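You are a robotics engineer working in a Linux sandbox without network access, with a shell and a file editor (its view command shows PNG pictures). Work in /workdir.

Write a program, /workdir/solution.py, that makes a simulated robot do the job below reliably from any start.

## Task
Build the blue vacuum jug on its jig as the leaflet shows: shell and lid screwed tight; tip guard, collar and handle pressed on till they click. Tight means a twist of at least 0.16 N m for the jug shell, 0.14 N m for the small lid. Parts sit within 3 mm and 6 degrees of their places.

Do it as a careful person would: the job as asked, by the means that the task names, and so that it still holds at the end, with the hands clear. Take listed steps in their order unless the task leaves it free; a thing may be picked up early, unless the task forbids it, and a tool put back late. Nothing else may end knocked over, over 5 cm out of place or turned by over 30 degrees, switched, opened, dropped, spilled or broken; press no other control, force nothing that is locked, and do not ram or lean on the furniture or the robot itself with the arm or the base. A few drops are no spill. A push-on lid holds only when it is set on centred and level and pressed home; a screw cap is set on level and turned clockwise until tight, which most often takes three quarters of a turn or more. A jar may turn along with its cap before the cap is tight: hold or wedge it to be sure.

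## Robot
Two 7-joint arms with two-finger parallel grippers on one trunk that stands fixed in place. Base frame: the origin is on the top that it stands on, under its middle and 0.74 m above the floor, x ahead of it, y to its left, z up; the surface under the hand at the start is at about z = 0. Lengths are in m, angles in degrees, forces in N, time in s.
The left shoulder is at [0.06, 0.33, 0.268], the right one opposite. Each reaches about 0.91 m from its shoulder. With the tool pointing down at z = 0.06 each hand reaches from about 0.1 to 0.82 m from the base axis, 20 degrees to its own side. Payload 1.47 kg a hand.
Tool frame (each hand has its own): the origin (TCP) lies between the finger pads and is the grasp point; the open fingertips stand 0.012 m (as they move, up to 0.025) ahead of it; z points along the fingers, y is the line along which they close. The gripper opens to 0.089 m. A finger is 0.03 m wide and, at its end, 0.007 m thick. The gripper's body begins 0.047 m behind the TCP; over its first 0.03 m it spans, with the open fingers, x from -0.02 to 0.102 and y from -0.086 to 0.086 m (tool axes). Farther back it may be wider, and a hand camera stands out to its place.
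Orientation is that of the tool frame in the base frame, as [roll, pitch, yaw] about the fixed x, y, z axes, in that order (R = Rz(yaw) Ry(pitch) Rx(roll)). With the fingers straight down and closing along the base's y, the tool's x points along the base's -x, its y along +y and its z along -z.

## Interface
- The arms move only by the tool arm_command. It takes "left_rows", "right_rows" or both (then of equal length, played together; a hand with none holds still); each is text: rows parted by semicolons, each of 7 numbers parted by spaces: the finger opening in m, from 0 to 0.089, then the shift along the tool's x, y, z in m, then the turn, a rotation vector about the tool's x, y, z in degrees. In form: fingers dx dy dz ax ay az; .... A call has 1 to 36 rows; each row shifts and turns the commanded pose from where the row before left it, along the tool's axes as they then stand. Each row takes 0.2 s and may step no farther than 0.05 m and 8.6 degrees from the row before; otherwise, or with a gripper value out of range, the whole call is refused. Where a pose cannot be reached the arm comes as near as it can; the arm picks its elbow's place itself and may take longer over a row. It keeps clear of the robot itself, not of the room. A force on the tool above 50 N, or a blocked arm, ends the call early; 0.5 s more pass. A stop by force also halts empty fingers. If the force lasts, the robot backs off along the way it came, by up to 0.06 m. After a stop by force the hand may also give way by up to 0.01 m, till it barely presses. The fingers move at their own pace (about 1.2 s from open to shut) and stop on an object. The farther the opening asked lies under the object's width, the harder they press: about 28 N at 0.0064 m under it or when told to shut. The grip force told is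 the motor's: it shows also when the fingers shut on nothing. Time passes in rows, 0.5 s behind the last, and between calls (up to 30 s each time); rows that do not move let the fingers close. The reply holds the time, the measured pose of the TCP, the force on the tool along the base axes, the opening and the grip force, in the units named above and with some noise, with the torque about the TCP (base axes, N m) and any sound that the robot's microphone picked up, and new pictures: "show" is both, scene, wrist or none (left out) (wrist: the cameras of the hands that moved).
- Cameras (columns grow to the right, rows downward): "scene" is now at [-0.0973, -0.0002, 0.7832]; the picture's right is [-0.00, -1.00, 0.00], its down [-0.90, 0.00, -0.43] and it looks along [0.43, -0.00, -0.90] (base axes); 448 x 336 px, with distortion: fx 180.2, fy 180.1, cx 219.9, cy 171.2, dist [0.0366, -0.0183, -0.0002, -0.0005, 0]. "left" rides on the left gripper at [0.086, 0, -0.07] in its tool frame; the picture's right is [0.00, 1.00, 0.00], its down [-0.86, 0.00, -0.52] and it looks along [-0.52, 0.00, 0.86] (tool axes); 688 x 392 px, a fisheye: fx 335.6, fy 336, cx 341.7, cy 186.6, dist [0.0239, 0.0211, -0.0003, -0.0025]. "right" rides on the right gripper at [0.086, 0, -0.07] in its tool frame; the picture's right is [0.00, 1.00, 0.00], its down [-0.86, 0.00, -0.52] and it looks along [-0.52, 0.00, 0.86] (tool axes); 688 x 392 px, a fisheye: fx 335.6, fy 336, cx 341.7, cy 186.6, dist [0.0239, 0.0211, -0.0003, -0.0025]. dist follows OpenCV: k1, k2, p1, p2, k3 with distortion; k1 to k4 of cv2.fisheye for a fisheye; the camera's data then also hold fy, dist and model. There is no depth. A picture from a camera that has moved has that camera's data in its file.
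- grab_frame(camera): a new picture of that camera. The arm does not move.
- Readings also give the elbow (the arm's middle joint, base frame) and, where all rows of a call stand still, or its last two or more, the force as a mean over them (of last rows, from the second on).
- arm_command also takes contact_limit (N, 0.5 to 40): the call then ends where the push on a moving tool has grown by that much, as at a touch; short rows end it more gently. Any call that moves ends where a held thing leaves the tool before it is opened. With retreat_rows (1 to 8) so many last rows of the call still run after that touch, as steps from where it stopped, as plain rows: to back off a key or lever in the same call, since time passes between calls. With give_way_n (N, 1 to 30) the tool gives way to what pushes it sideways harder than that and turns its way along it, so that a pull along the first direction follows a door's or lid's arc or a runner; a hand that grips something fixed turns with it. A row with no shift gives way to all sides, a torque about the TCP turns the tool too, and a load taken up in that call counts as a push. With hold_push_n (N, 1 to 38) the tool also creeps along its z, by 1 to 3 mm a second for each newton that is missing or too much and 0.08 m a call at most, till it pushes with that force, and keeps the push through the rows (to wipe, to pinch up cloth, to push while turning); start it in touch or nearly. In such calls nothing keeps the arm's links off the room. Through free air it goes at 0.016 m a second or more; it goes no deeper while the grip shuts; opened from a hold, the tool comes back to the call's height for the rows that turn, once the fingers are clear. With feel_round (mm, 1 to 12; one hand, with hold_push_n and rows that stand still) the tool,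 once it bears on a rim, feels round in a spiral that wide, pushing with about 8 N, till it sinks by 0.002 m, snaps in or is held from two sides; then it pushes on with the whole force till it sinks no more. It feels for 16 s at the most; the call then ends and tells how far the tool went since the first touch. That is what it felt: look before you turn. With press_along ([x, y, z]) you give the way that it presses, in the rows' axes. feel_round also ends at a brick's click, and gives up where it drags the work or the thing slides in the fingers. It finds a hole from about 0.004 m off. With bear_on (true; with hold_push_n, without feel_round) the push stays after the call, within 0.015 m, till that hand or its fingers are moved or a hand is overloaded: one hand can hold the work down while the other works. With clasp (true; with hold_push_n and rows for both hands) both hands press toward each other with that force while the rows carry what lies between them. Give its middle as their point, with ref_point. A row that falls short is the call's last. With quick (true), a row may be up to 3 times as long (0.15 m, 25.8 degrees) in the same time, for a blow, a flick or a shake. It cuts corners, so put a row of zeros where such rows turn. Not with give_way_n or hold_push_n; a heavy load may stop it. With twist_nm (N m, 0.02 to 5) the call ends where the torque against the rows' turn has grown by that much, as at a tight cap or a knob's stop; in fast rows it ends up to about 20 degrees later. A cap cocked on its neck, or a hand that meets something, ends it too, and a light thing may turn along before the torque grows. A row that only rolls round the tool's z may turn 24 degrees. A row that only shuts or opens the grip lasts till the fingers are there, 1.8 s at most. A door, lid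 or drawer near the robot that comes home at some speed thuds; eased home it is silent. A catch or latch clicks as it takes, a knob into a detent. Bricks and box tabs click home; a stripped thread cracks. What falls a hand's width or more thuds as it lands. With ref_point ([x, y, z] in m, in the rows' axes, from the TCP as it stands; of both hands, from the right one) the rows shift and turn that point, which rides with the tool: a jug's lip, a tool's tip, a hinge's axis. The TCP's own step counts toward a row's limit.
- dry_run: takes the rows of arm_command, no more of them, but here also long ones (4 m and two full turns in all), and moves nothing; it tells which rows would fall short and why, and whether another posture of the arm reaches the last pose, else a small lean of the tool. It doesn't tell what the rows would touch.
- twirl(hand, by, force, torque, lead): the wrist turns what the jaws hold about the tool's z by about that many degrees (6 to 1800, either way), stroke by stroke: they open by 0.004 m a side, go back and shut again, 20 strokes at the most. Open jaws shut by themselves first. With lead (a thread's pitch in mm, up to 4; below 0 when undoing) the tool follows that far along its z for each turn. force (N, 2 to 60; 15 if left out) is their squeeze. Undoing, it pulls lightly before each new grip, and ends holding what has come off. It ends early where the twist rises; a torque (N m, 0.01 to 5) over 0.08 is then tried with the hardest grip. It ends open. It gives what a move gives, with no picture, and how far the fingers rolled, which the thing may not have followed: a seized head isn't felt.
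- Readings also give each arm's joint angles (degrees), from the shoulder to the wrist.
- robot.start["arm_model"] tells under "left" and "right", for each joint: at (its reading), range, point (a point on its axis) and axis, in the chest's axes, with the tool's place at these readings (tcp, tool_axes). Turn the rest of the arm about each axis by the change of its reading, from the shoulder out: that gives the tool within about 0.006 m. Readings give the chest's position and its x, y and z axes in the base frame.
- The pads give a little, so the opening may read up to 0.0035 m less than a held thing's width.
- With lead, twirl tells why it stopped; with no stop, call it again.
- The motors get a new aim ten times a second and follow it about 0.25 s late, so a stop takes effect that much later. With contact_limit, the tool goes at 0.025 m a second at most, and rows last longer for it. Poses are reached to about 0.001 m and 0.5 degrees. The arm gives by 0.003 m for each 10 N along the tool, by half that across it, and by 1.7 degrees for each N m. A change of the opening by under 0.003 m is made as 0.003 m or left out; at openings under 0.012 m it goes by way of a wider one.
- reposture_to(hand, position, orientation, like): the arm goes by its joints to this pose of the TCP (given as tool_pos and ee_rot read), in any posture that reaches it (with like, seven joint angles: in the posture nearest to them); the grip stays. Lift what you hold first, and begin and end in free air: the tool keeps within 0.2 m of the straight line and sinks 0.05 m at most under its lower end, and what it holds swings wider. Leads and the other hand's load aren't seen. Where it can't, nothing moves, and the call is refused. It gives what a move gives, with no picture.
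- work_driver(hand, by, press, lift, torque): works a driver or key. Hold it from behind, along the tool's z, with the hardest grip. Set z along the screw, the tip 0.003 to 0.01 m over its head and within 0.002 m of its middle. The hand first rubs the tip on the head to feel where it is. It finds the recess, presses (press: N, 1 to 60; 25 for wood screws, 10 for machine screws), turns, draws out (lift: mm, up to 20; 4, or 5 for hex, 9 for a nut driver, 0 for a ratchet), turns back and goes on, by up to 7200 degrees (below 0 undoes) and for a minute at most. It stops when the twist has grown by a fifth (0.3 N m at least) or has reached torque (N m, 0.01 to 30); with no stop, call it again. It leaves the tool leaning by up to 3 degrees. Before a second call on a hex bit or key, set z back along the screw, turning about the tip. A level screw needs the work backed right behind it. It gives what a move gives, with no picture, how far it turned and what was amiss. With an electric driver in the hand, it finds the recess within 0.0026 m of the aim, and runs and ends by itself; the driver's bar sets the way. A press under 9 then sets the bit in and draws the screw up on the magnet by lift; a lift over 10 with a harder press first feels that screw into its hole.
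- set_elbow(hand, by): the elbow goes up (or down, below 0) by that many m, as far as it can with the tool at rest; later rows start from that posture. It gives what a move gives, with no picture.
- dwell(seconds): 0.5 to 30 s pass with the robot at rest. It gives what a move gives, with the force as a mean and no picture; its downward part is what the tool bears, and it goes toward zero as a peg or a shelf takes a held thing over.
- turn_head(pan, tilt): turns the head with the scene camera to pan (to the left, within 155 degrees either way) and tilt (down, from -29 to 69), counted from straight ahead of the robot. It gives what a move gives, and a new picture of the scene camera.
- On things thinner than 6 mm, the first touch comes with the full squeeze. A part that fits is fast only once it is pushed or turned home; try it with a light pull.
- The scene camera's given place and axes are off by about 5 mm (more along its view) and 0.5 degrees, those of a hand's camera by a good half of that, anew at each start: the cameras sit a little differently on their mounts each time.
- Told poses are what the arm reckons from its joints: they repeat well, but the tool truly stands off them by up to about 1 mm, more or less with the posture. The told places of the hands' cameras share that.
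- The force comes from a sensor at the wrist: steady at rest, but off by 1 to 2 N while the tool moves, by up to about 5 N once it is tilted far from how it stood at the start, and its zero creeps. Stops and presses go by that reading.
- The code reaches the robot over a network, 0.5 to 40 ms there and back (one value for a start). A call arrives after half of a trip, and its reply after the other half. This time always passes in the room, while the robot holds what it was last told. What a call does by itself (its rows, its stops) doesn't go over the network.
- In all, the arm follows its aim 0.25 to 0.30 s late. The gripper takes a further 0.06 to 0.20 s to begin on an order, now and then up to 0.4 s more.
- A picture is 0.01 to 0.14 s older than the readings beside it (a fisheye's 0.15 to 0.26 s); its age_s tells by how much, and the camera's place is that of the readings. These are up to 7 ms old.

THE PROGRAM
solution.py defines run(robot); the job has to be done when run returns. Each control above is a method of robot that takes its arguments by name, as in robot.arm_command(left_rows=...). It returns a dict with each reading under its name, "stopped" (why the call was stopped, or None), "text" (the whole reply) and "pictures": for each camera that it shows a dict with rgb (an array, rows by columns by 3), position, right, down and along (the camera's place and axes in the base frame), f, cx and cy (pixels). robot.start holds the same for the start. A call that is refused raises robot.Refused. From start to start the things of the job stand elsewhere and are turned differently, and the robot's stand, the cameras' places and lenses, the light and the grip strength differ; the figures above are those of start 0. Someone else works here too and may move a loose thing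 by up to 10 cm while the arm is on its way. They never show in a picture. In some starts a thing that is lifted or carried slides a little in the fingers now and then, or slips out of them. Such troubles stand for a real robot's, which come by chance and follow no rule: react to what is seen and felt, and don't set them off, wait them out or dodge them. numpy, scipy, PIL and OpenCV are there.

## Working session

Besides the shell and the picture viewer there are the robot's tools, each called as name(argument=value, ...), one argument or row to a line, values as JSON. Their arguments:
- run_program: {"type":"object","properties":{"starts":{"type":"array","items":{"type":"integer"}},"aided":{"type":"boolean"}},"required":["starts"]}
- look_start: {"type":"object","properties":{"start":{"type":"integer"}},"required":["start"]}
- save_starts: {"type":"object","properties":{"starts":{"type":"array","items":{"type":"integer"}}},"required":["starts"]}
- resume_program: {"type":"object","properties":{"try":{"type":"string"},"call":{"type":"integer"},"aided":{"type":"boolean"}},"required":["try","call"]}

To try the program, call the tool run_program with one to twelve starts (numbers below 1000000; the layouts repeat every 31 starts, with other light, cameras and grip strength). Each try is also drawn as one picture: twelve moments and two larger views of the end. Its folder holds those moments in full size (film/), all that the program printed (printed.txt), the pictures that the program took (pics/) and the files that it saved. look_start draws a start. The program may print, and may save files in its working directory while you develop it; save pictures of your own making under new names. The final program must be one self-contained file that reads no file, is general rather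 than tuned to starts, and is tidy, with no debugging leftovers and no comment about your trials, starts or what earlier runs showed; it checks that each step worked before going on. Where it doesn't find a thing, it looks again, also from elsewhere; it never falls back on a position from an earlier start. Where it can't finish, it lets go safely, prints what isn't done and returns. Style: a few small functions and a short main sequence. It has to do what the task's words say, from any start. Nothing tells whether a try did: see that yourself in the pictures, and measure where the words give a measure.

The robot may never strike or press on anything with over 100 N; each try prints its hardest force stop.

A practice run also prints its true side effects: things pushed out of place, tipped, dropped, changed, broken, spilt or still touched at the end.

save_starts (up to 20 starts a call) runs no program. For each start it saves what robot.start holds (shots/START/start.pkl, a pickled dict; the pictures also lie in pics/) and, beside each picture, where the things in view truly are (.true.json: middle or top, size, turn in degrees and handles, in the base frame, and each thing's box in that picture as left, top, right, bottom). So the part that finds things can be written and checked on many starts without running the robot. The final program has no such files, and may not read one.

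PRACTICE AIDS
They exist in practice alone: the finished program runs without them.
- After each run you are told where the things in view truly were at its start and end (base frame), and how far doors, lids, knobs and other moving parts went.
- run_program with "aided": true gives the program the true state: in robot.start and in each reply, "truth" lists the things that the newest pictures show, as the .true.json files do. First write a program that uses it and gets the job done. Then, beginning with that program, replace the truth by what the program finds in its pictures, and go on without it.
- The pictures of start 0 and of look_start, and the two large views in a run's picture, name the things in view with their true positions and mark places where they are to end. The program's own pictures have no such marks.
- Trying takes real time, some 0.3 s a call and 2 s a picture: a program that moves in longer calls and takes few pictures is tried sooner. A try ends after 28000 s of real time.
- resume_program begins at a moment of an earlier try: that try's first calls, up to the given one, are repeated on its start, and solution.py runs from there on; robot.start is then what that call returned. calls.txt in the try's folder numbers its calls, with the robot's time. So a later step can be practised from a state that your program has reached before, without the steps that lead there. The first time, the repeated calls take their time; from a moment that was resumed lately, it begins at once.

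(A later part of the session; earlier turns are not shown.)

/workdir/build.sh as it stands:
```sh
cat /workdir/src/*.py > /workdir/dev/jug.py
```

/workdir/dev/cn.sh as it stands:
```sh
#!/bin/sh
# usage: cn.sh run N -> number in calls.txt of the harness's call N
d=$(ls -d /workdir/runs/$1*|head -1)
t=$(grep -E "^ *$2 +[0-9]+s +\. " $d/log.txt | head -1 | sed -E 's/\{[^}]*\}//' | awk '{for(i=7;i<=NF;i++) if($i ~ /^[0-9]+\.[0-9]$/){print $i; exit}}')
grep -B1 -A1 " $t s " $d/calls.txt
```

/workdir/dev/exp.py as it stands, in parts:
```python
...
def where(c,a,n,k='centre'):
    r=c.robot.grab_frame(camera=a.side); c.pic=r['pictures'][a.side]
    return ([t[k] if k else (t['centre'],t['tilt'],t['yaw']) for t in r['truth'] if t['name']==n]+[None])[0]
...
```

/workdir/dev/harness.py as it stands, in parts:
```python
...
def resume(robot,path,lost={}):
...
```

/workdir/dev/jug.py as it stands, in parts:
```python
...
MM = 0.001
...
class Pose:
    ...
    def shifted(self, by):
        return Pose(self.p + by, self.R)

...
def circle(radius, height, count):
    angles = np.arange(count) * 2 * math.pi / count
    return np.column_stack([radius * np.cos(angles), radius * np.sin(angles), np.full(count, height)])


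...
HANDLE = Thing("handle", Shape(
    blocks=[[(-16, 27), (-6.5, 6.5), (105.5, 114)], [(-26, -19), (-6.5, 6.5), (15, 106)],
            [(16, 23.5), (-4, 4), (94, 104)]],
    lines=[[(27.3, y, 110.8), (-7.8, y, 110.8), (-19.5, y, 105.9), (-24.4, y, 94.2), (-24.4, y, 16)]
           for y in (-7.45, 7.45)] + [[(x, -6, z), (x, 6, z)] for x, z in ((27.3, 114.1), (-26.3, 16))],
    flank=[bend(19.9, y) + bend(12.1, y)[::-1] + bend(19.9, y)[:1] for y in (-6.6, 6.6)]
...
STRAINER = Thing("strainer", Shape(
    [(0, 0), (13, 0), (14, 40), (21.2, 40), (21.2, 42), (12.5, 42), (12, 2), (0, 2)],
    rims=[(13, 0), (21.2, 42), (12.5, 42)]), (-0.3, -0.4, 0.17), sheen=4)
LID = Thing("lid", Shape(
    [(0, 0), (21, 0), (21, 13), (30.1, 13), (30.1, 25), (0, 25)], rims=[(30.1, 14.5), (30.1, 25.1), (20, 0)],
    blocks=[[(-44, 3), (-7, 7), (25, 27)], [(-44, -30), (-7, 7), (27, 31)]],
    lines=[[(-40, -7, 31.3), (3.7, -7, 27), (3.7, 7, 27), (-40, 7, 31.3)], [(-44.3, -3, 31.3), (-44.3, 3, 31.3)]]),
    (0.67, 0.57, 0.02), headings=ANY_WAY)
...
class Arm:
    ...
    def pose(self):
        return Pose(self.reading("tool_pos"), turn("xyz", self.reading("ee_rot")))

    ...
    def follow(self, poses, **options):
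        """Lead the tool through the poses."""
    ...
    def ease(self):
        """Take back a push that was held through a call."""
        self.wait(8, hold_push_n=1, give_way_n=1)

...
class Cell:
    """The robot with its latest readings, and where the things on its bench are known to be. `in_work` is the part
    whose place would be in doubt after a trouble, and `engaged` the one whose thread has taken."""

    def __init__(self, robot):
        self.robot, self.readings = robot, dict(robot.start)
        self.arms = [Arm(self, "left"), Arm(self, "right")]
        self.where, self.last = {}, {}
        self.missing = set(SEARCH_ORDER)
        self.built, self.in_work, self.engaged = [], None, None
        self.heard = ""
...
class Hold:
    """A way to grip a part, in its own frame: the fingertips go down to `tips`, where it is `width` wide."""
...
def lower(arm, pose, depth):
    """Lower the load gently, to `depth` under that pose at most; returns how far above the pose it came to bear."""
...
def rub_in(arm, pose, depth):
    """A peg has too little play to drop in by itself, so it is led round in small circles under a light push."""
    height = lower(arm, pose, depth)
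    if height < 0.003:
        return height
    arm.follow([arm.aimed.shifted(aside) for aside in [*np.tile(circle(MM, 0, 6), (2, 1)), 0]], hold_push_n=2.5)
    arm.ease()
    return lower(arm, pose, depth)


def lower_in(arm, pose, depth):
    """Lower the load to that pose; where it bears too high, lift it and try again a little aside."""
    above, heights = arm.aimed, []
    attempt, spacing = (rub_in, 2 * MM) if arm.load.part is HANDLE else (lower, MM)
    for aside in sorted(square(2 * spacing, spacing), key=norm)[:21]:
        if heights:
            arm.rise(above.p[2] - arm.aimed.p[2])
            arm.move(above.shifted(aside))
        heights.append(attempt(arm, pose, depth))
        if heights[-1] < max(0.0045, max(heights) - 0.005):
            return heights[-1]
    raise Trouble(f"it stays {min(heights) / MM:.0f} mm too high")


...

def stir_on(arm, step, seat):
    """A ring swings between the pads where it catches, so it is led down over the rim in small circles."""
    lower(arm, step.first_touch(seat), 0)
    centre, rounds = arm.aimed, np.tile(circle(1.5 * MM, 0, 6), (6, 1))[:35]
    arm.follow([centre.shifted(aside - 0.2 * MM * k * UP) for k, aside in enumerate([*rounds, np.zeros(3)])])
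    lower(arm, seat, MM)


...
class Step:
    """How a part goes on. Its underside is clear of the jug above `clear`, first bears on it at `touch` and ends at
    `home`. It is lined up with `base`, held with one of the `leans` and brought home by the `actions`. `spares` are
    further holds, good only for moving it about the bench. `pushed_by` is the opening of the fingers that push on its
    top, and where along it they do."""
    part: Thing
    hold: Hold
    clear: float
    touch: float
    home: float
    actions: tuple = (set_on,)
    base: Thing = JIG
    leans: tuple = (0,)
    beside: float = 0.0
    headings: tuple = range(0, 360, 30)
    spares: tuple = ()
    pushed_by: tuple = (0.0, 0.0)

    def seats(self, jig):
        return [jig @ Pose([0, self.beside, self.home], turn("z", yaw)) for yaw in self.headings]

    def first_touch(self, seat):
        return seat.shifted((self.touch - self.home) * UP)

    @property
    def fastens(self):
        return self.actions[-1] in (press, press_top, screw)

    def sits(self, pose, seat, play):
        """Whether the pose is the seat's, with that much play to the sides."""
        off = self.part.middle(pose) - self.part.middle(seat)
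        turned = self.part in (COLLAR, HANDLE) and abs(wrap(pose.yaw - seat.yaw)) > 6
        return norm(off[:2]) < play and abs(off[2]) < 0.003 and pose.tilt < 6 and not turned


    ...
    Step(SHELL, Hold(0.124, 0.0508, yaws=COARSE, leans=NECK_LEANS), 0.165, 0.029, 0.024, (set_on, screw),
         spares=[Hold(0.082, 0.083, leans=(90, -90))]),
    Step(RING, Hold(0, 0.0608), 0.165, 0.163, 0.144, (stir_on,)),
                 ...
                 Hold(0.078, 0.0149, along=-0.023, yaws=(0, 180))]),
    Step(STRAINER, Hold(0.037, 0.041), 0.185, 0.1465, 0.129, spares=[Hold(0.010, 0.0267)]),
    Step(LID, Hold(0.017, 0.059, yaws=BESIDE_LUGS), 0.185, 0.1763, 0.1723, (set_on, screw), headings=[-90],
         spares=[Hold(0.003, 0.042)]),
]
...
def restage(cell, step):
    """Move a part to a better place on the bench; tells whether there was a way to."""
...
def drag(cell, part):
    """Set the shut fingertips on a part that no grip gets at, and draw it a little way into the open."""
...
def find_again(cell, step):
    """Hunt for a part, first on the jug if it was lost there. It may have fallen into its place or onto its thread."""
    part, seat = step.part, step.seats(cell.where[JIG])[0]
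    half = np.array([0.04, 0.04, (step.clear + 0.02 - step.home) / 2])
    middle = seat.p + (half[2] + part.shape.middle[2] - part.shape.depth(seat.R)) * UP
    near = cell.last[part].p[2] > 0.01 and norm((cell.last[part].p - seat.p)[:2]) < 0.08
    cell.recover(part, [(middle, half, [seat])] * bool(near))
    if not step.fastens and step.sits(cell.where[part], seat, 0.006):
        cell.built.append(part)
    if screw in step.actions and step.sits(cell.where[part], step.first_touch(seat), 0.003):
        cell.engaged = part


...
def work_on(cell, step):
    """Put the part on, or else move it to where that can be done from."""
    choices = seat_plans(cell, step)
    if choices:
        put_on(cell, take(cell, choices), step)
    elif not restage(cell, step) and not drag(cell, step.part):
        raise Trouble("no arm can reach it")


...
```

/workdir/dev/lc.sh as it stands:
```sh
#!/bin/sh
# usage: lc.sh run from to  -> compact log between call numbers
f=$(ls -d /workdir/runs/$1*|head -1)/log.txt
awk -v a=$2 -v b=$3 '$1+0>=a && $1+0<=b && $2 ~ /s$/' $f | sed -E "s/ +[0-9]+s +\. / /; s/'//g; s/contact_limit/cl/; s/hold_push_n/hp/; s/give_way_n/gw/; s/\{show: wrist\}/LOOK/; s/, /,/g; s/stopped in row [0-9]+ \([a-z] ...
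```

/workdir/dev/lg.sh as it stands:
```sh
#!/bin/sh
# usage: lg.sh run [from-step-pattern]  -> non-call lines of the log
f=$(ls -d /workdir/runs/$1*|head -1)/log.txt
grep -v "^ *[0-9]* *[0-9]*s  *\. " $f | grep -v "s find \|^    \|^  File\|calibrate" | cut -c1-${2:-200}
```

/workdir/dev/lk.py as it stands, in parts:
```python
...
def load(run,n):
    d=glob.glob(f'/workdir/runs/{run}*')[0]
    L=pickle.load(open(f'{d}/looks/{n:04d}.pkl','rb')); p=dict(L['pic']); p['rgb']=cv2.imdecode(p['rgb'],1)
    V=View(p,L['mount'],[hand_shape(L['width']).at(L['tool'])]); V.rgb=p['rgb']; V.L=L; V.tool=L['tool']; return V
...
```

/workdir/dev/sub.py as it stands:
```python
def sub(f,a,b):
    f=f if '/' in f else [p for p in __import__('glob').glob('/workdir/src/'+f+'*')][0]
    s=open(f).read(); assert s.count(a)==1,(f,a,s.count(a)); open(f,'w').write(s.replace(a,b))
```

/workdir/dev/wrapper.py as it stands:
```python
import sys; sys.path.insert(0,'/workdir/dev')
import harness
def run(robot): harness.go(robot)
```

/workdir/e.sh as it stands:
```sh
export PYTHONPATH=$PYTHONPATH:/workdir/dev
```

```bash
cd /workdir && . ./e.sh && python - <<'E'
import sys; sys.path.insert(0,'/workdir/dev')
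from sub import sub
sub('6','''    """A peg has too little play to drop in by itself, so it is led round in small circles under a light push."""
    height = lower(arm, pose, depth)
    if height < 0.003:
        return height
    arm.follow([arm.aimed.shifted(aside) for aside in [*np.tile(circle(MM, 0, 6), (2, 1)), 0]], hold_push_n=2.5)
    arm.ease()
    return lower(arm, pose, depth)


def lower_in(arm, pose, depth):
    """Lower the load to that pose; where it bears too high, lift it and try again a little aside."""
    above, heights = arm.aimed, []
    attempt, spacing = (rub_in, 2 * MM) if arm.load.part is HANDLE else (lower, MM)
''','''    """Lower a load that has too little play to drop in by itself. Where it bears, it is led round in small circles
    under a light push, for as long as that makes it sink."""
    height, before = lower(arm, pose, depth), math.inf
    while 0.003 < height < before - MM:
        arm.follow([arm.aimed.shifted(aside) for aside in [*np.tile(circle(MM, 0, 6), (2, 1)), 0]], hold_push_n=2.5)
        arm.ease()
        height, before = lower(arm, pose, depth), height
    return height


def lower_in(arm, pose, depth, entered=0.0045):
    """Lower the load to that pose; where it bears higher than `entered` above it, lift it and try a little aside."""
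    above, heights = arm.aimed, []
    attempt, spacing = (rub_in, 2 * MM) if arm.load.part in (HANDLE, STRAINER) else (lower, MM)
''')
sub('6','if heights[-1] < max(0.0045, max(heights) - 0.005):','if heights[-1] < max(entered, max(heights) - 0.005):')
sub('6','''def stir_on(arm, step, seat):''','''def feed_in(arm, step, seat):
    """The strainer's foot would hook under the gasket and lift the jug, so once it is through it is not drawn back."""
    lower_in(arm, step.first_touch(seat), step.touch - step.home + MM, entered=step.caught - step.touch)


def stir_on(arm, step, seat):''')
sub('6','''    `home`. It is lined up with `base`, held with one of the `leans` and brought home by the `actions`. `spares` are
    further holds, good only for moving it about the bench. `pushed_by` is the opening of the fingers that push on its
    top, and where along it they do."""''','''    `home`; from `caught` down it may not be lifted off again. It is lined up with `base`, held with one of the `leans`
    and brought home by the `actions`. `spares` are further holds, good only for moving it about the bench. `pushed_by`
    is the opening of the fingers that push on its top, and where along it they do."""''')
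sub('6','''    pushed_by: tuple = (0.0, 0.0)

''','''    pushed_by: tuple = (0.0, 0.0)
    caught: float = 0.0

''')
sub('6','''         spares=[Hold(0.082, 0.083, leans=(90, -90))]),''','''         spares=[Hold(0.082, 0.083, leans=(90, -90))], caught=0.029),''')
sub('6','''0.185, 0.1465, 0.129, spares=[Hold(0.010, 0.0267)]),''','''0.185, 0.1465, 0.129, (feed_in,), spares=[Hold(0.010, 0.0267)], caught=0.1615),''')
sub('6','''         spares=[Hold(0.003, 0.042)]),''','''         spares=[Hold(0.003, 0.042)], caught=0.1763),''')
sub('7','''    if not step.fastens and step.sits(cell.where[part], seat, 0.006):
        cell.built.append(part)
    if screw in step.actions and step.sits(cell.where[part], step.first_touch(seat), 0.003):
        cell.engaged = part
''','''    pose = cell.where[part]
    if not step.fastens and step.sits(pose, seat, 0.006):
        cell.built.append(part)
    elif step.caught and step.sits(pose, Pose([*seat.p[:2], np.clip(pose.p[2], step.home, step.caught)]), 0.003):
        cell.engaged = part
    elif cell.engaged is part:
        cell.engaged = None
''')
sub('7','''    elif not restage(cell, step) and not drag(cell, step.part):''','''    elif step.part is cell.engaged or not (restage(cell, step) or drag(cell, step.part)):''')
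sub('7','''It may have fallen into its place or onto its thread."""''','''It may have fallen into its place or be caught in it."""''')
sub('5','''and `engaged` the one whose thread has taken."""''','''and `engaged` the one that is caught in the jug but not yet home."""''')
E
sh build.sh; awk 'length>120' dev/jug.py; sh dev/cn.sh 073_start316 464; sh dev/cn.sh 073_start316 484;  ls runs/073_start316 runs/073_start319 runs/073_start311 | grep state | tr '\n' ' '
```

```text
474 754.4 s reposture_to
475 755.9 s reposture_to
476 758.0 s arm_command
495 778.9 s arm_command
496 780.0 s arm_command
497 783.5 s arm_command
state_285.pkl state_330.pkl state_367.pkl state_392.pkl state_416.pkl state_484.pkl state_559.pkl state_603.pkl state_645.pkl state_90.pkl state_176.pkl state_217.pkl state_257.pkl state_280.pkl state_304.pkl state_368.pkl state_396.pkl state_427.pkl state_464.pkl state_93.pkl state_205.pkl state_247.pkl state_285.pkl state_312.pkl state_340.pkl state_412.pkl state_594.pkl state_628.pkl state_667.pkl state_95.pkl 
```

```bash
cd /workdir && . ./e.sh && grep -n "middle" src/1_geometry.py; python - <<'E'
import sys; sys.path.insert(0,'/workdir/dev')
from sub import sub
sub('6','''    lower_in(arm, step.first_touch(seat), step.touch - step.home + MM, entered''','''    arm.cell.engaged = step.part
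    lower_in(arm, step.first_touch(seat), step.touch - step.home + MM, entered''')
E
sh build.sh; python -c "
import sys; sys.path.insert(0,'dev')
from jug import *
print(LID.shape.middle,STRAINER.shape.middle)"
cat > solution.py <<'E'
import sys; sys.path.insert(0,'/workdir/dev')
import harness, jug
from harness import *
_lu=jug.line_up
def lu(c,a,s,seat):
    r=_lu(c,a,s,seat)
    return r.shifted(np.array([-0.0025,-0.0025,0])) if s.part is STRAINER else r
jug.line_up=lu
def run(robot): harness.resume(robot,'/workdir/runs/073_start316/state_464.pkl',lost={'strainer':[0.1,0.064,0]})
E
```

```text
138:        self.middle = self.height / 2 * UP
172:        found = list(self.flank if self.flank and abs(eye[1]) > 0.5 * norm(eye - self.middle) else self.marks)
185:        """For each of the SIDES, some of the edge points seen from it (about the middle) with their directions,
189:            eye = self.middle + 0.25 * side
193:            picks.append([points[pick] - self.middle, directions[pick]])
198:        """How far the body reaches down from its middle, for each of the orientations."""
199:        return -(turns[..., 2, :] @ (np.vstack(self.hulls) - self.middle).T).min(-1)
[0.      0.      0.01565] [0.    0.    0.021]
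```

resume_program(
  try="073_start316",
  call=496,
  aided=true,
)

```text
start 316: the program ran to its end; ended at 1119 s after 195 calls; force stops 0; side effects: none; picture: runs/076_start316/film.png
truly, at the start (base frame, m): small base cap middle [0.357, 0.224, 0.01], turned 176.0 degrees; rubber cushion middle [0.122, 0.202, 0.006], turned -57.0 degrees; glass liner middle [0.216, 0.276, 0.068], turned -113.0 degrees; neck gasket middle [0.178, 0.408, 0.006], turned -147.0 degrees; trim ring middle [0.095, -0.074, 0.002], turned -51.0 degrees; short strainer middle [0.101, 0.064, 0.021], turned 77.0 degrees; tip guard middle [0.395, 0.09, 0.006], turned -21.0 degrees; jug shell middle [0.468, 0.409, 0.043], turned 111.0 degrees; spout collar middle [0.254, -0.131, 0.018], turned -135.0 degrees; jug handle middle [0.365, -0.201, 0.064], turned 90.0 degrees; small lid middle [0.138, -0.183, 0.016], turned -53.0 degrees; leaflet middle [0.534, 0.06, 0.133], turned -90.0 degrees
truly, at the end (base frame, m): small base cap middle [0.23, 0.06, 0.022], turned 145.0 degrees; trim ring middle [0.23, 0.06, 0.146], turned 9.0 degrees; jug shell middle [0.23, 0.06, 0.092], turned 108.0 degrees; spout collar middle [0.23, 0.061, 0.167], turned -89.0 degrees; jug handle middle [0.229, 0.118, 0.132], turned -89.0 degrees; small lid middle [0.23, 0.067, 0.188], turned -90.0 degrees
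moving the strainer to a free place
the jug is built
```

```bash
cd /workdir && sh dev/lg.sh 076_start316 170 | head -40; n=$(grep -n "line_up" runs/076_start316/log.txt | head -1 | awk -F'[: ]+' '{print $2}'); sh dev/lc.sh 076_start316 $n $((n+14)) 150
```

```text
464  900s === STEP strainer
486  929s scan strainer at [0.1  0.06 0.02] h0.16 [0.45, 0.42, 0.0, 0.0] [83.9 81.  11.3] t76.5 y176.6 | err [-0.7  1.1 -0.8] truth t79 y54.0
518  990s scan strainer at [ 0.07  0.09 -0.  ] h0.015 [0.54, 0.54, 0.53, 0.53] [84.8 81.1 11.9] t75.7 y176.2 | err [-0.2  0.7  0.1] truth t79 y54.0
522  997s recover strainer [84.8 81.1 12.6] t75.7 y141.7
522 1032s PRINT moving the strainer to a free place
522 1032s take strainer right lean 85 rest 15 3 cost 6.8 [ 25.  30.  60. 119. -10.  58. -55.]
528 1057s close_look strainer [0.62, 0.69] [84.5 80.6 12.6] t75.7 y140.4 | err [-0.2  0.6  0.8] truth t79 y54.0
533 1062s close_look strainer [0.44, 0.6] [84.4 81.  12.6] t75.7 y140.4 | err [-0.3  1.   0.8] truth t79 y54.0
538 1071s    REFUSED reposture_to [0.12932641011823828, 0.10870503671337145, 0.14925099286685828] [ 17.  23.  62. 116.  -3.  67. -63.] it found no way there; nothing move
539 1074s    REFUSED reposture_to [0.10021281892135, 0.11950846633450393, 0.2316568594898543] [ 20.  14.  62. 108.   6.  78. -63.] it found no way there; nothing moved
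544 1084s refit strainer [0.39, 0.79, 0.74] moved [-0.1 -0.4 -0.8] [ 0. -0.  0.] | err [ 0.6 -2.   1.7] truth t18 y15.0
547 1089s lower 1.4
550 1091s restage strainer True [ 480.  -340.4    3.4] t15.0 y89.4
565 1112s scan strainer at [ 0.48 -0.34  0.02] h0.16 [0.58, 0.54, 0.0, 0.0] [ 479.3 -339.8    0.2] t0.4 y58.4 | err [-0.6  0.2  0.2] truth t0 y14.0
578 1133s scan strainer at [ 0.48 -0.34  0.  ] h0.015 [0.6, 0.57, 0.57, 0.57] [ 479.4 -339.9    0.1] t0.3 y50.8 | err [-0.6  0.1  0.1] truth t0 y14.0
580 1138s recover strainer [ 479.4 -339.9    0. ] t0.0 y58.7
580 1138s take strainer right lean 0 rest 0 0 cost 0.0 [ -1.  -0.   0. 137.  -0.  44.  -0.]
584 1143s close_look strainer [0.89, 0.9] [ 479.4 -339.9    0. ] t0.0 y58.7 | err [-0.6  0.1  0. ] truth t0 y14.0
588 1148s close_look strainer [0.61, 0.8] [ 479.1 -340.     0. ] t0.0 y58.7 | err [-0.9 -0.   0. ] truth t0 y14.0
598 1172s refit strainer [0.84, 0.87, 0.88] moved [-0.  0.  0.] [-0.  0. -0.] | err [-0.7 -0.6  0.6] truth t0 y75.0
598 1172s line_up [0.89] [229.2  59.6 129. ] t0.0 y120.2 shift [-0.3 -0.   0. ]
600 1188s lower 0.8
604 1193s inspect strainer True [0.99] [ 0.5 -2.9  0.1] t1.3 y0.0 | err [-0.2 -0.6  0.1] truth t0 y76.0
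606 1196s === STEP lid
606 1197s take lid left lean 0 rest 0 0 cost 0.0 [  28.   36.   60.  112.  -38.   55. -146.]
610 1203s close_look lid [0.44, 0.88] [ 143.  -188.2    0. ] t0.0 y-52.7 | err [ 5.  -5.2 -0.4] truth t0 y-53.0
614 1208s close_look lid [0.38, 0.76] [ 143.3 -189.1    0. ] t0.0 y-52.7 | err [ 5.3 -6.1 -0.4] truth t0 y-53.0
626 1226s refit lid [0.63, 0.65, 0.65] moved [ 0. -0.  0.] [-0.  -0.  -4.5] | err [ 0.2 -7.9 -0.2] truth t0 y-86.0
626 1227s line_up [0.92] [230.1  60.4 172.3] t0.0 y-89.8 shift [0.6 0.8 0. ]
628 1232s lower -0.1
652 1350s inspect lid True [0.88] [-0.5 -0.2 -0.8] t0.9 y-0.1 | err [-0.2 -6.3 -0.8] truth t0 y-90.0
654 1353s PRINT the jug is built
654 1353s END
598 arm r 1 LOOK 1029.0 [0.2305,0.0595,0.2614] [-179.8,-0.1,60.1] q5.8 F [0.1,-0.5,0.1] M [0.09,0.03,-0.01] w 0.0405 16.6 
598 1172s refit strainer [0.84,0.87,0.88] moved [-0. 0. 0.] [-0. 0. -0.] | err [-0.7 -0.6 0.6] truth t0 y75.0
598 1172s line_up [0.89] [229.2 59.6 129. ] t0.0 y120.2 shift [-0.3 -0. 0. ]
599 arm r 1 1030.1 [0.2273,0.0567,0.2528] [-179.8,-0.1,60.1] q5.9 F [0.1,-0.5,0.2] M [0.08,0.04,-0.01] w 0.0405 16.3 
600 arm r 22 {cl: 4} 1034.2 [0.2284,0.0577,0.2081] [-179.9,-0.1,60.1] q5.9 F [0.7,0.1,0.9] M [0.1,-0.01,-0.01] w 0.0405 16.4 ["TOUCH
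600 1188s lower 0.8
601 arm r 2 1035.4 [0.2274,0.0575,0.2084] [-179.9,-0.1,60.1] q6.0 F [-0.1,-0.7,0.2] M [0.11,0.0,-0.02] w 0.05 0.1 
602 arm r 3 1036.5 [0.2275,0.0568,0.2199] [-179.8,-0.1,60.1] q5.9 F [-0.1,-0.5,0.0] M [0.08,0.01,-0.02] w 0.05 0.0 
603 arm r 3 1037.7 [0.2272,0.057,0.2656] [-179.8,-0.2,60.1] q5.9 F [0.0,-0.6,0.1] M [0.1,0.01,-0.03] w 0.05 0.2 
604 arm r 1 LOOK 1038.4 [0.2272,0.057,0.2652] [-179.9,-0.1,60.1] q5.9 F [-0.1,-0.7,0.0] M [0.11,0.0,-0.03] w 0.05 0.1 
604 1193s inspect strainer True [0.99] [ 0.5 -2.9 0.1] t1.3 y0.0 | err [-0.2 -0.6 0.1] truth t0 y76.0
605 rep r 1 1040.8 [0.3625,-0.1526,0.3217] [179.7,0.0,30.1] q-0.5 F [0.1,-0.8,0.2] M [0.12,0.03,-0.02] w 0.05 0.0 
606 rep r 1 1043.0 [0.33,-0.3602,0.3598] [-179.8,0.1,-0.1] q-6.2 F [-0.1,-0.6,0.2] M [0.11,0.0,-0.01] w 0.05 0.0 
606 1196s === STEP lid
606 1197s take lid left lean 0 rest 0 0 cost 0.0 [ 28. 36. 60. 112. -38. 55. -146.]
607 arm l 2 1044.6 [0.3301,0.3602,0.3599] [-179.8,-0.2,-0.1] q-6.1 F [0.1,-0.3,-0.3] M [0.05,0.03,0.0] w 0.0716 0.1 
608 rep l 1 1046.9 [0.4173,0.1143,0.2199] [171.8,20.1,-125.8] q-76.1 F [0.3,-0.2,-0.5] M [0.06,0.07,0.03] w 0.0716 0.0 
609 rep l 1 1049.1 [0.1431,-0.1899,0.0978] [179.9,-0.2,107.8] q-145.8 F [0.3,0.0,0.1] M [0.0,0.06,0.0] w 0.0716 0.2 
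610 arm l 1 LOOK 1049.9 [0.1434,-0.1896,0.0979] [179.9,-0.2,107.9] q-145.8 F [0.3,-0.1,0.0] M [0.0,0.06,0.0] w 0.0716 0.0 
610 1203s close_look lid [0.44,0.88] [ 143. -188.2 0. ] t0.0 y-52.7 | err [ 5. -5.2 -0.4] truth t0 y-53.0
611 arm l 1 1051.2 [0.1433,-0.1883,0.0937] [179.9,-0.2,107.4] q-146.0 F [-0.1,-0.3,0.0] M [0.05,0.0,0.0] w 0.0716 0.1 
612 arm l 6 {cl: 8} 1053.9 [0.1422,-0.1879,0.0404] [179.9,-0.2,107.3] q-142.5 F [0.1,-0.3,0.2] M [0.05,0.02,0.0] w 0.0716 0.0 
```

```bash
cd /workdir && for a in "420 427" "468 475" "522 528" "575 584"; do sh dev/lc.sh 073_start319 $a 150 | grep -v close_look; echo; done; grep -h "left the tool" runs/069*/log.txt runs/073*/log.txt runs/064*/log.txt | grep PRINT | awk '{print $4,$5}' | sort | uniq -c
```

```text
420 arm l 1 678.2 [0.4254,-0.1032,0.021] [179.9,0.1,-50.0] q0.8 F [0.2,0.6,-0.1] M [-0.07,0.04,0.01] w 0.0739 0.0 
421 arm l 1 LOOK 679.0 [0.4254,-0.1032,0.021] [179.9,0.1,-50.0] q0.8 F [0.2,0.5,-0.1] M [-0.06,0.04,0.01] w 0.0739 0.0 
422 arm l 1 679.8 [0.4254,-0.1032,0.021] [179.9,0.1,-50.0] q0.8 F [0.4,0.5,0.0] M [-0.06,0.06,0.0] w 0.0739 0.1 
423 arm l 2 681.9 [0.4261,-0.1034,0.0217] [-180.0,0.0,-50.0] q0.8 F [0.3,1.1,2.8] M [-0.1,0.11,0.01] w 0.06 26.7 
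424 arm l 1 LOOK 682.6 [0.4261,-0.1034,0.0217] [-180.0,0.0,-50.0] q0.8 F [-0.2,1.5,4.2] M [-0.1,0.18,-0.02] w 0.06 27.4 
425 arm l 4 684.0 [0.4254,-0.1025,0.0365] [-180.0,0.0,-49.9] q0.7 F [0.2,0.7,-0.1] M [-0.09,0.03,0.0] w 0.06 27.7 
426 arm l 5 685.3 [0.4257,-0.1026,0.0738] [180.0,-0.2,-49.9] q0.7 F [0.1,0.8,-0.1] M [-0.1,0.03,0.0] w 0.0533 0.0 [the held thing left the tool
427 dwe l 1 {seconds: 0.5} 686.3 [0.4257,-0.1027,0.0738] [180.0,-0.2,-50.0] q0.7 F [0.1,0.5,-0.3] M [-0.07,0.02,0.0] w 0.0533 0.0 
427 1112s PRINT trim ring: the left hand did not get there (the held thing left the tool

468 arm l 1 LOOK 753.9 [0.4253,-0.1029,0.0205] [-179.9,-0.2,-49.5] q1.3 F [0.5,0.7,-0.1] M [-0.09,0.08,0.0] w 0.0732 0.0 
469 arm l 1 754.8 [0.4253,-0.1029,0.0204] [-179.9,-0.2,-49.5] q1.3 F [0.3,0.7,-0.1] M [-0.1,0.06,0.01] w 0.0732 0.0 
470 arm l 2 756.8 [0.4258,-0.1025,0.0219] [-180.0,-0.2,-49.5] q1.1 F [0.2,0.3,3.2] M [-0.02,0.11,0.0] w 0.06 27.3 
471 arm l 1 LOOK 757.6 [0.4258,-0.1024,0.0219] [-180.0,-0.2,-49.5] q1.1 F [1.0,0.2,2.0] M [-0.1,0.07,-0.01] w 0.06 27.5 
472 arm l 4 759.0 [0.425,-0.1028,0.0364] [-180.0,0.0,-49.5] q1.2 F [0.0,0.8,0.2] M [-0.11,0.0,0.0] w 0.06 27.1 
473 arm l 5 760.5 [0.425,-0.1029,0.08] [-180.0,0.0,-49.5] q1.2 F [0.1,0.8,0.3] M [-0.11,0.01,0.0] w 0.06 27.7 
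474 rep l 1 761.9 [0.3591,-0.1042,0.1971] [-179.9,-0.9,-49.6] q6.8 F [0.1,1.2,0.2] M [-0.17,0.03,0.0] w 0.0533 0.1 [heard: thud,stopped (left hand): t
475 dwe l 1 {seconds: 0.5} 762.9 [0.3592,-0.1041,0.197] [-179.9,-0.9,-49.6] q6.8 F [0.1,1.1,0.1] M [-0.15,0.02,0.0] w 0.0533 0.1 
475 1186s PRINT trim ring: the left hand did not get there (stopped (left hand): the held thing left the tool

522 arm l 1 LOOK 839.1 [0.3633,-0.0831,0.0215] [180.0,0.0,-69.9] q-15.1 F [0.2,0.9,0.3] M [-0.12,0.03,0.0] w 0.0739 0.1 
523 arm l 1 839.9 [0.3632,-0.083,0.0203] [180.0,0.0,-69.9] q-15.0 F [0.4,0.8,0.2] M [-0.11,0.07,0.0] w 0.0739 0.0 
524 arm l 2 842.0 [0.3636,-0.0831,0.0218] [180.0,-0.1,-69.9] q-15.2 F [0.1,0.3,2.9] M [-0.15,0.02,-0.02] w 0.0605 27.3 
525 arm l 1 LOOK 842.8 [0.3636,-0.0831,0.0218] [180.0,-0.1,-69.9] q-15.2 F [-0.1,0.5,3.0] M [-0.19,0.04,-0.01] w 0.0605 27.0 
526 arm l 4 844.1 [0.3632,-0.0826,0.0364] [180.0,0.0,-69.9] q-15.2 F [0.2,1.0,0.0] M [-0.13,0.02,-0.01] w 0.0605 26.8 
527 arm l 4 845.6 [0.3635,-0.0833,0.0809] [180.0,-0.2,-69.9] q-15.3 F [0.3,0.9,0.0] M [-0.12,0.04,-0.01] w 0.0629 0.2 [the held thing left the tool
528 dwe l 1 {seconds: 0.5} 846.6 [0.3635,-0.0834,0.0808] [180.0,-0.2,-69.9] q-15.3 F [0.3,1.0,0.3] M [-0.13,0.04,0.0] w 0.0535 0.1 
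528 1254s PRINT trim ring: the left hand did not get there (the held thing left the tool

575 arm l 1 LOOK 919.8 [0.3469,-0.088,0.0205] [-179.9,0.1,-75.0] q-18.1 F [0.3,1.2,0.4] M [-0.17,0.04,0.0] w 0.0737 0.1 
576 arm l 1 920.6 [0.3469,-0.0881,0.0205] [-179.9,0.1,-75.0] q-18.1 F [0.5,1.1,0.4] M [-0.15,0.08,0.01] w 0.0737 0.3 
577 arm l 2 922.7 [0.347,-0.0877,0.0217] [-179.9,-0.1,-75.0] q-18.3 F [-0.2,1.3,3.8] M [-0.16,0.15,0.01] w 0.0605 27.6 
578 arm l 1 LOOK 923.5 [0.347,-0.0876,0.0217] [-179.9,-0.1,-75.0] q-18.3 F [-0.2,1.0,3.0] M [-0.18,0.02,-0.02] w 0.0605 27.2 
579 arm l 4 924.9 [0.3466,-0.0877,0.0365] [-179.9,0.0,-75.0] q-18.2 F [0.3,1.0,-0.1] M [-0.14,0.05,0.0] w 0.0605 26.9 
580 arm l 5 926.4 [0.3465,-0.0876,0.0806] [-179.9,0.0,-75.0] q-18.4 F [0.4,1.1,0.2] M [-0.15,0.07,0.0] w 0.0605 27.2 
581 rep l 1 927.8 [0.3459,-0.0883,0.2011] [-179.9,0.0,-75.0] q-18.8 F [0.7,0.8,0.1] M [-0.1,0.09,0.01] w 0.06 25.1 
582 rep l 1 929.0 [0.2801,0.0105,0.2264] [-179.8,0.0,-60.1] q-4.8 F [0.7,1.2,0.0] M [-0.16,0.1,0.0] w 0.06 26.0 
583 arm l 3 {cl: 6} 930.5 [0.2801,0.0102,0.2018] [-179.8,0.0,-60.1] q-4.9 F [0.4,1.1,0.2] M [-0.15,0.05,0.01] w 0.06 25.7 
584 arm l 1 LOOK 931.2 [0.2801,0.0102,0.2021] [-179.8,0.0,-60.1] q-4.9 F [0.3,1.2,0.1] M [-0.16,0.04,0.01] w 0.06 25.8 
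584 1338s refit trim ring [0.72,0.76,0.75] moved [ 0. 0. -0.] [0. 0. 0.] | err [ 0.1 -0.7 -0.4] truth t0 y-160.0
584 1339s line_up [0.99] [279.4 9.2 144. ] t0.0 y-60.1 shift [-0.8 -1. 0. ]

      1 base cap:
      1 gasket: the
      1 handle: the
      4 shell: the
      3 strainer: the
      1 tip guard:
      3 trim ring:
```

```bash
cd /workdir && . ./e.sh && python - <<'E'
import sys; sys.path.insert(0,'/workdir/dev')
from sub import sub
sub('7','troubles.count(troubles[-1]) == 4','troubles.count(troubles[-1]) == 5')
E
sh build.sh; cp dev/wrapper.py solution.py
```

```text
(no output)
```

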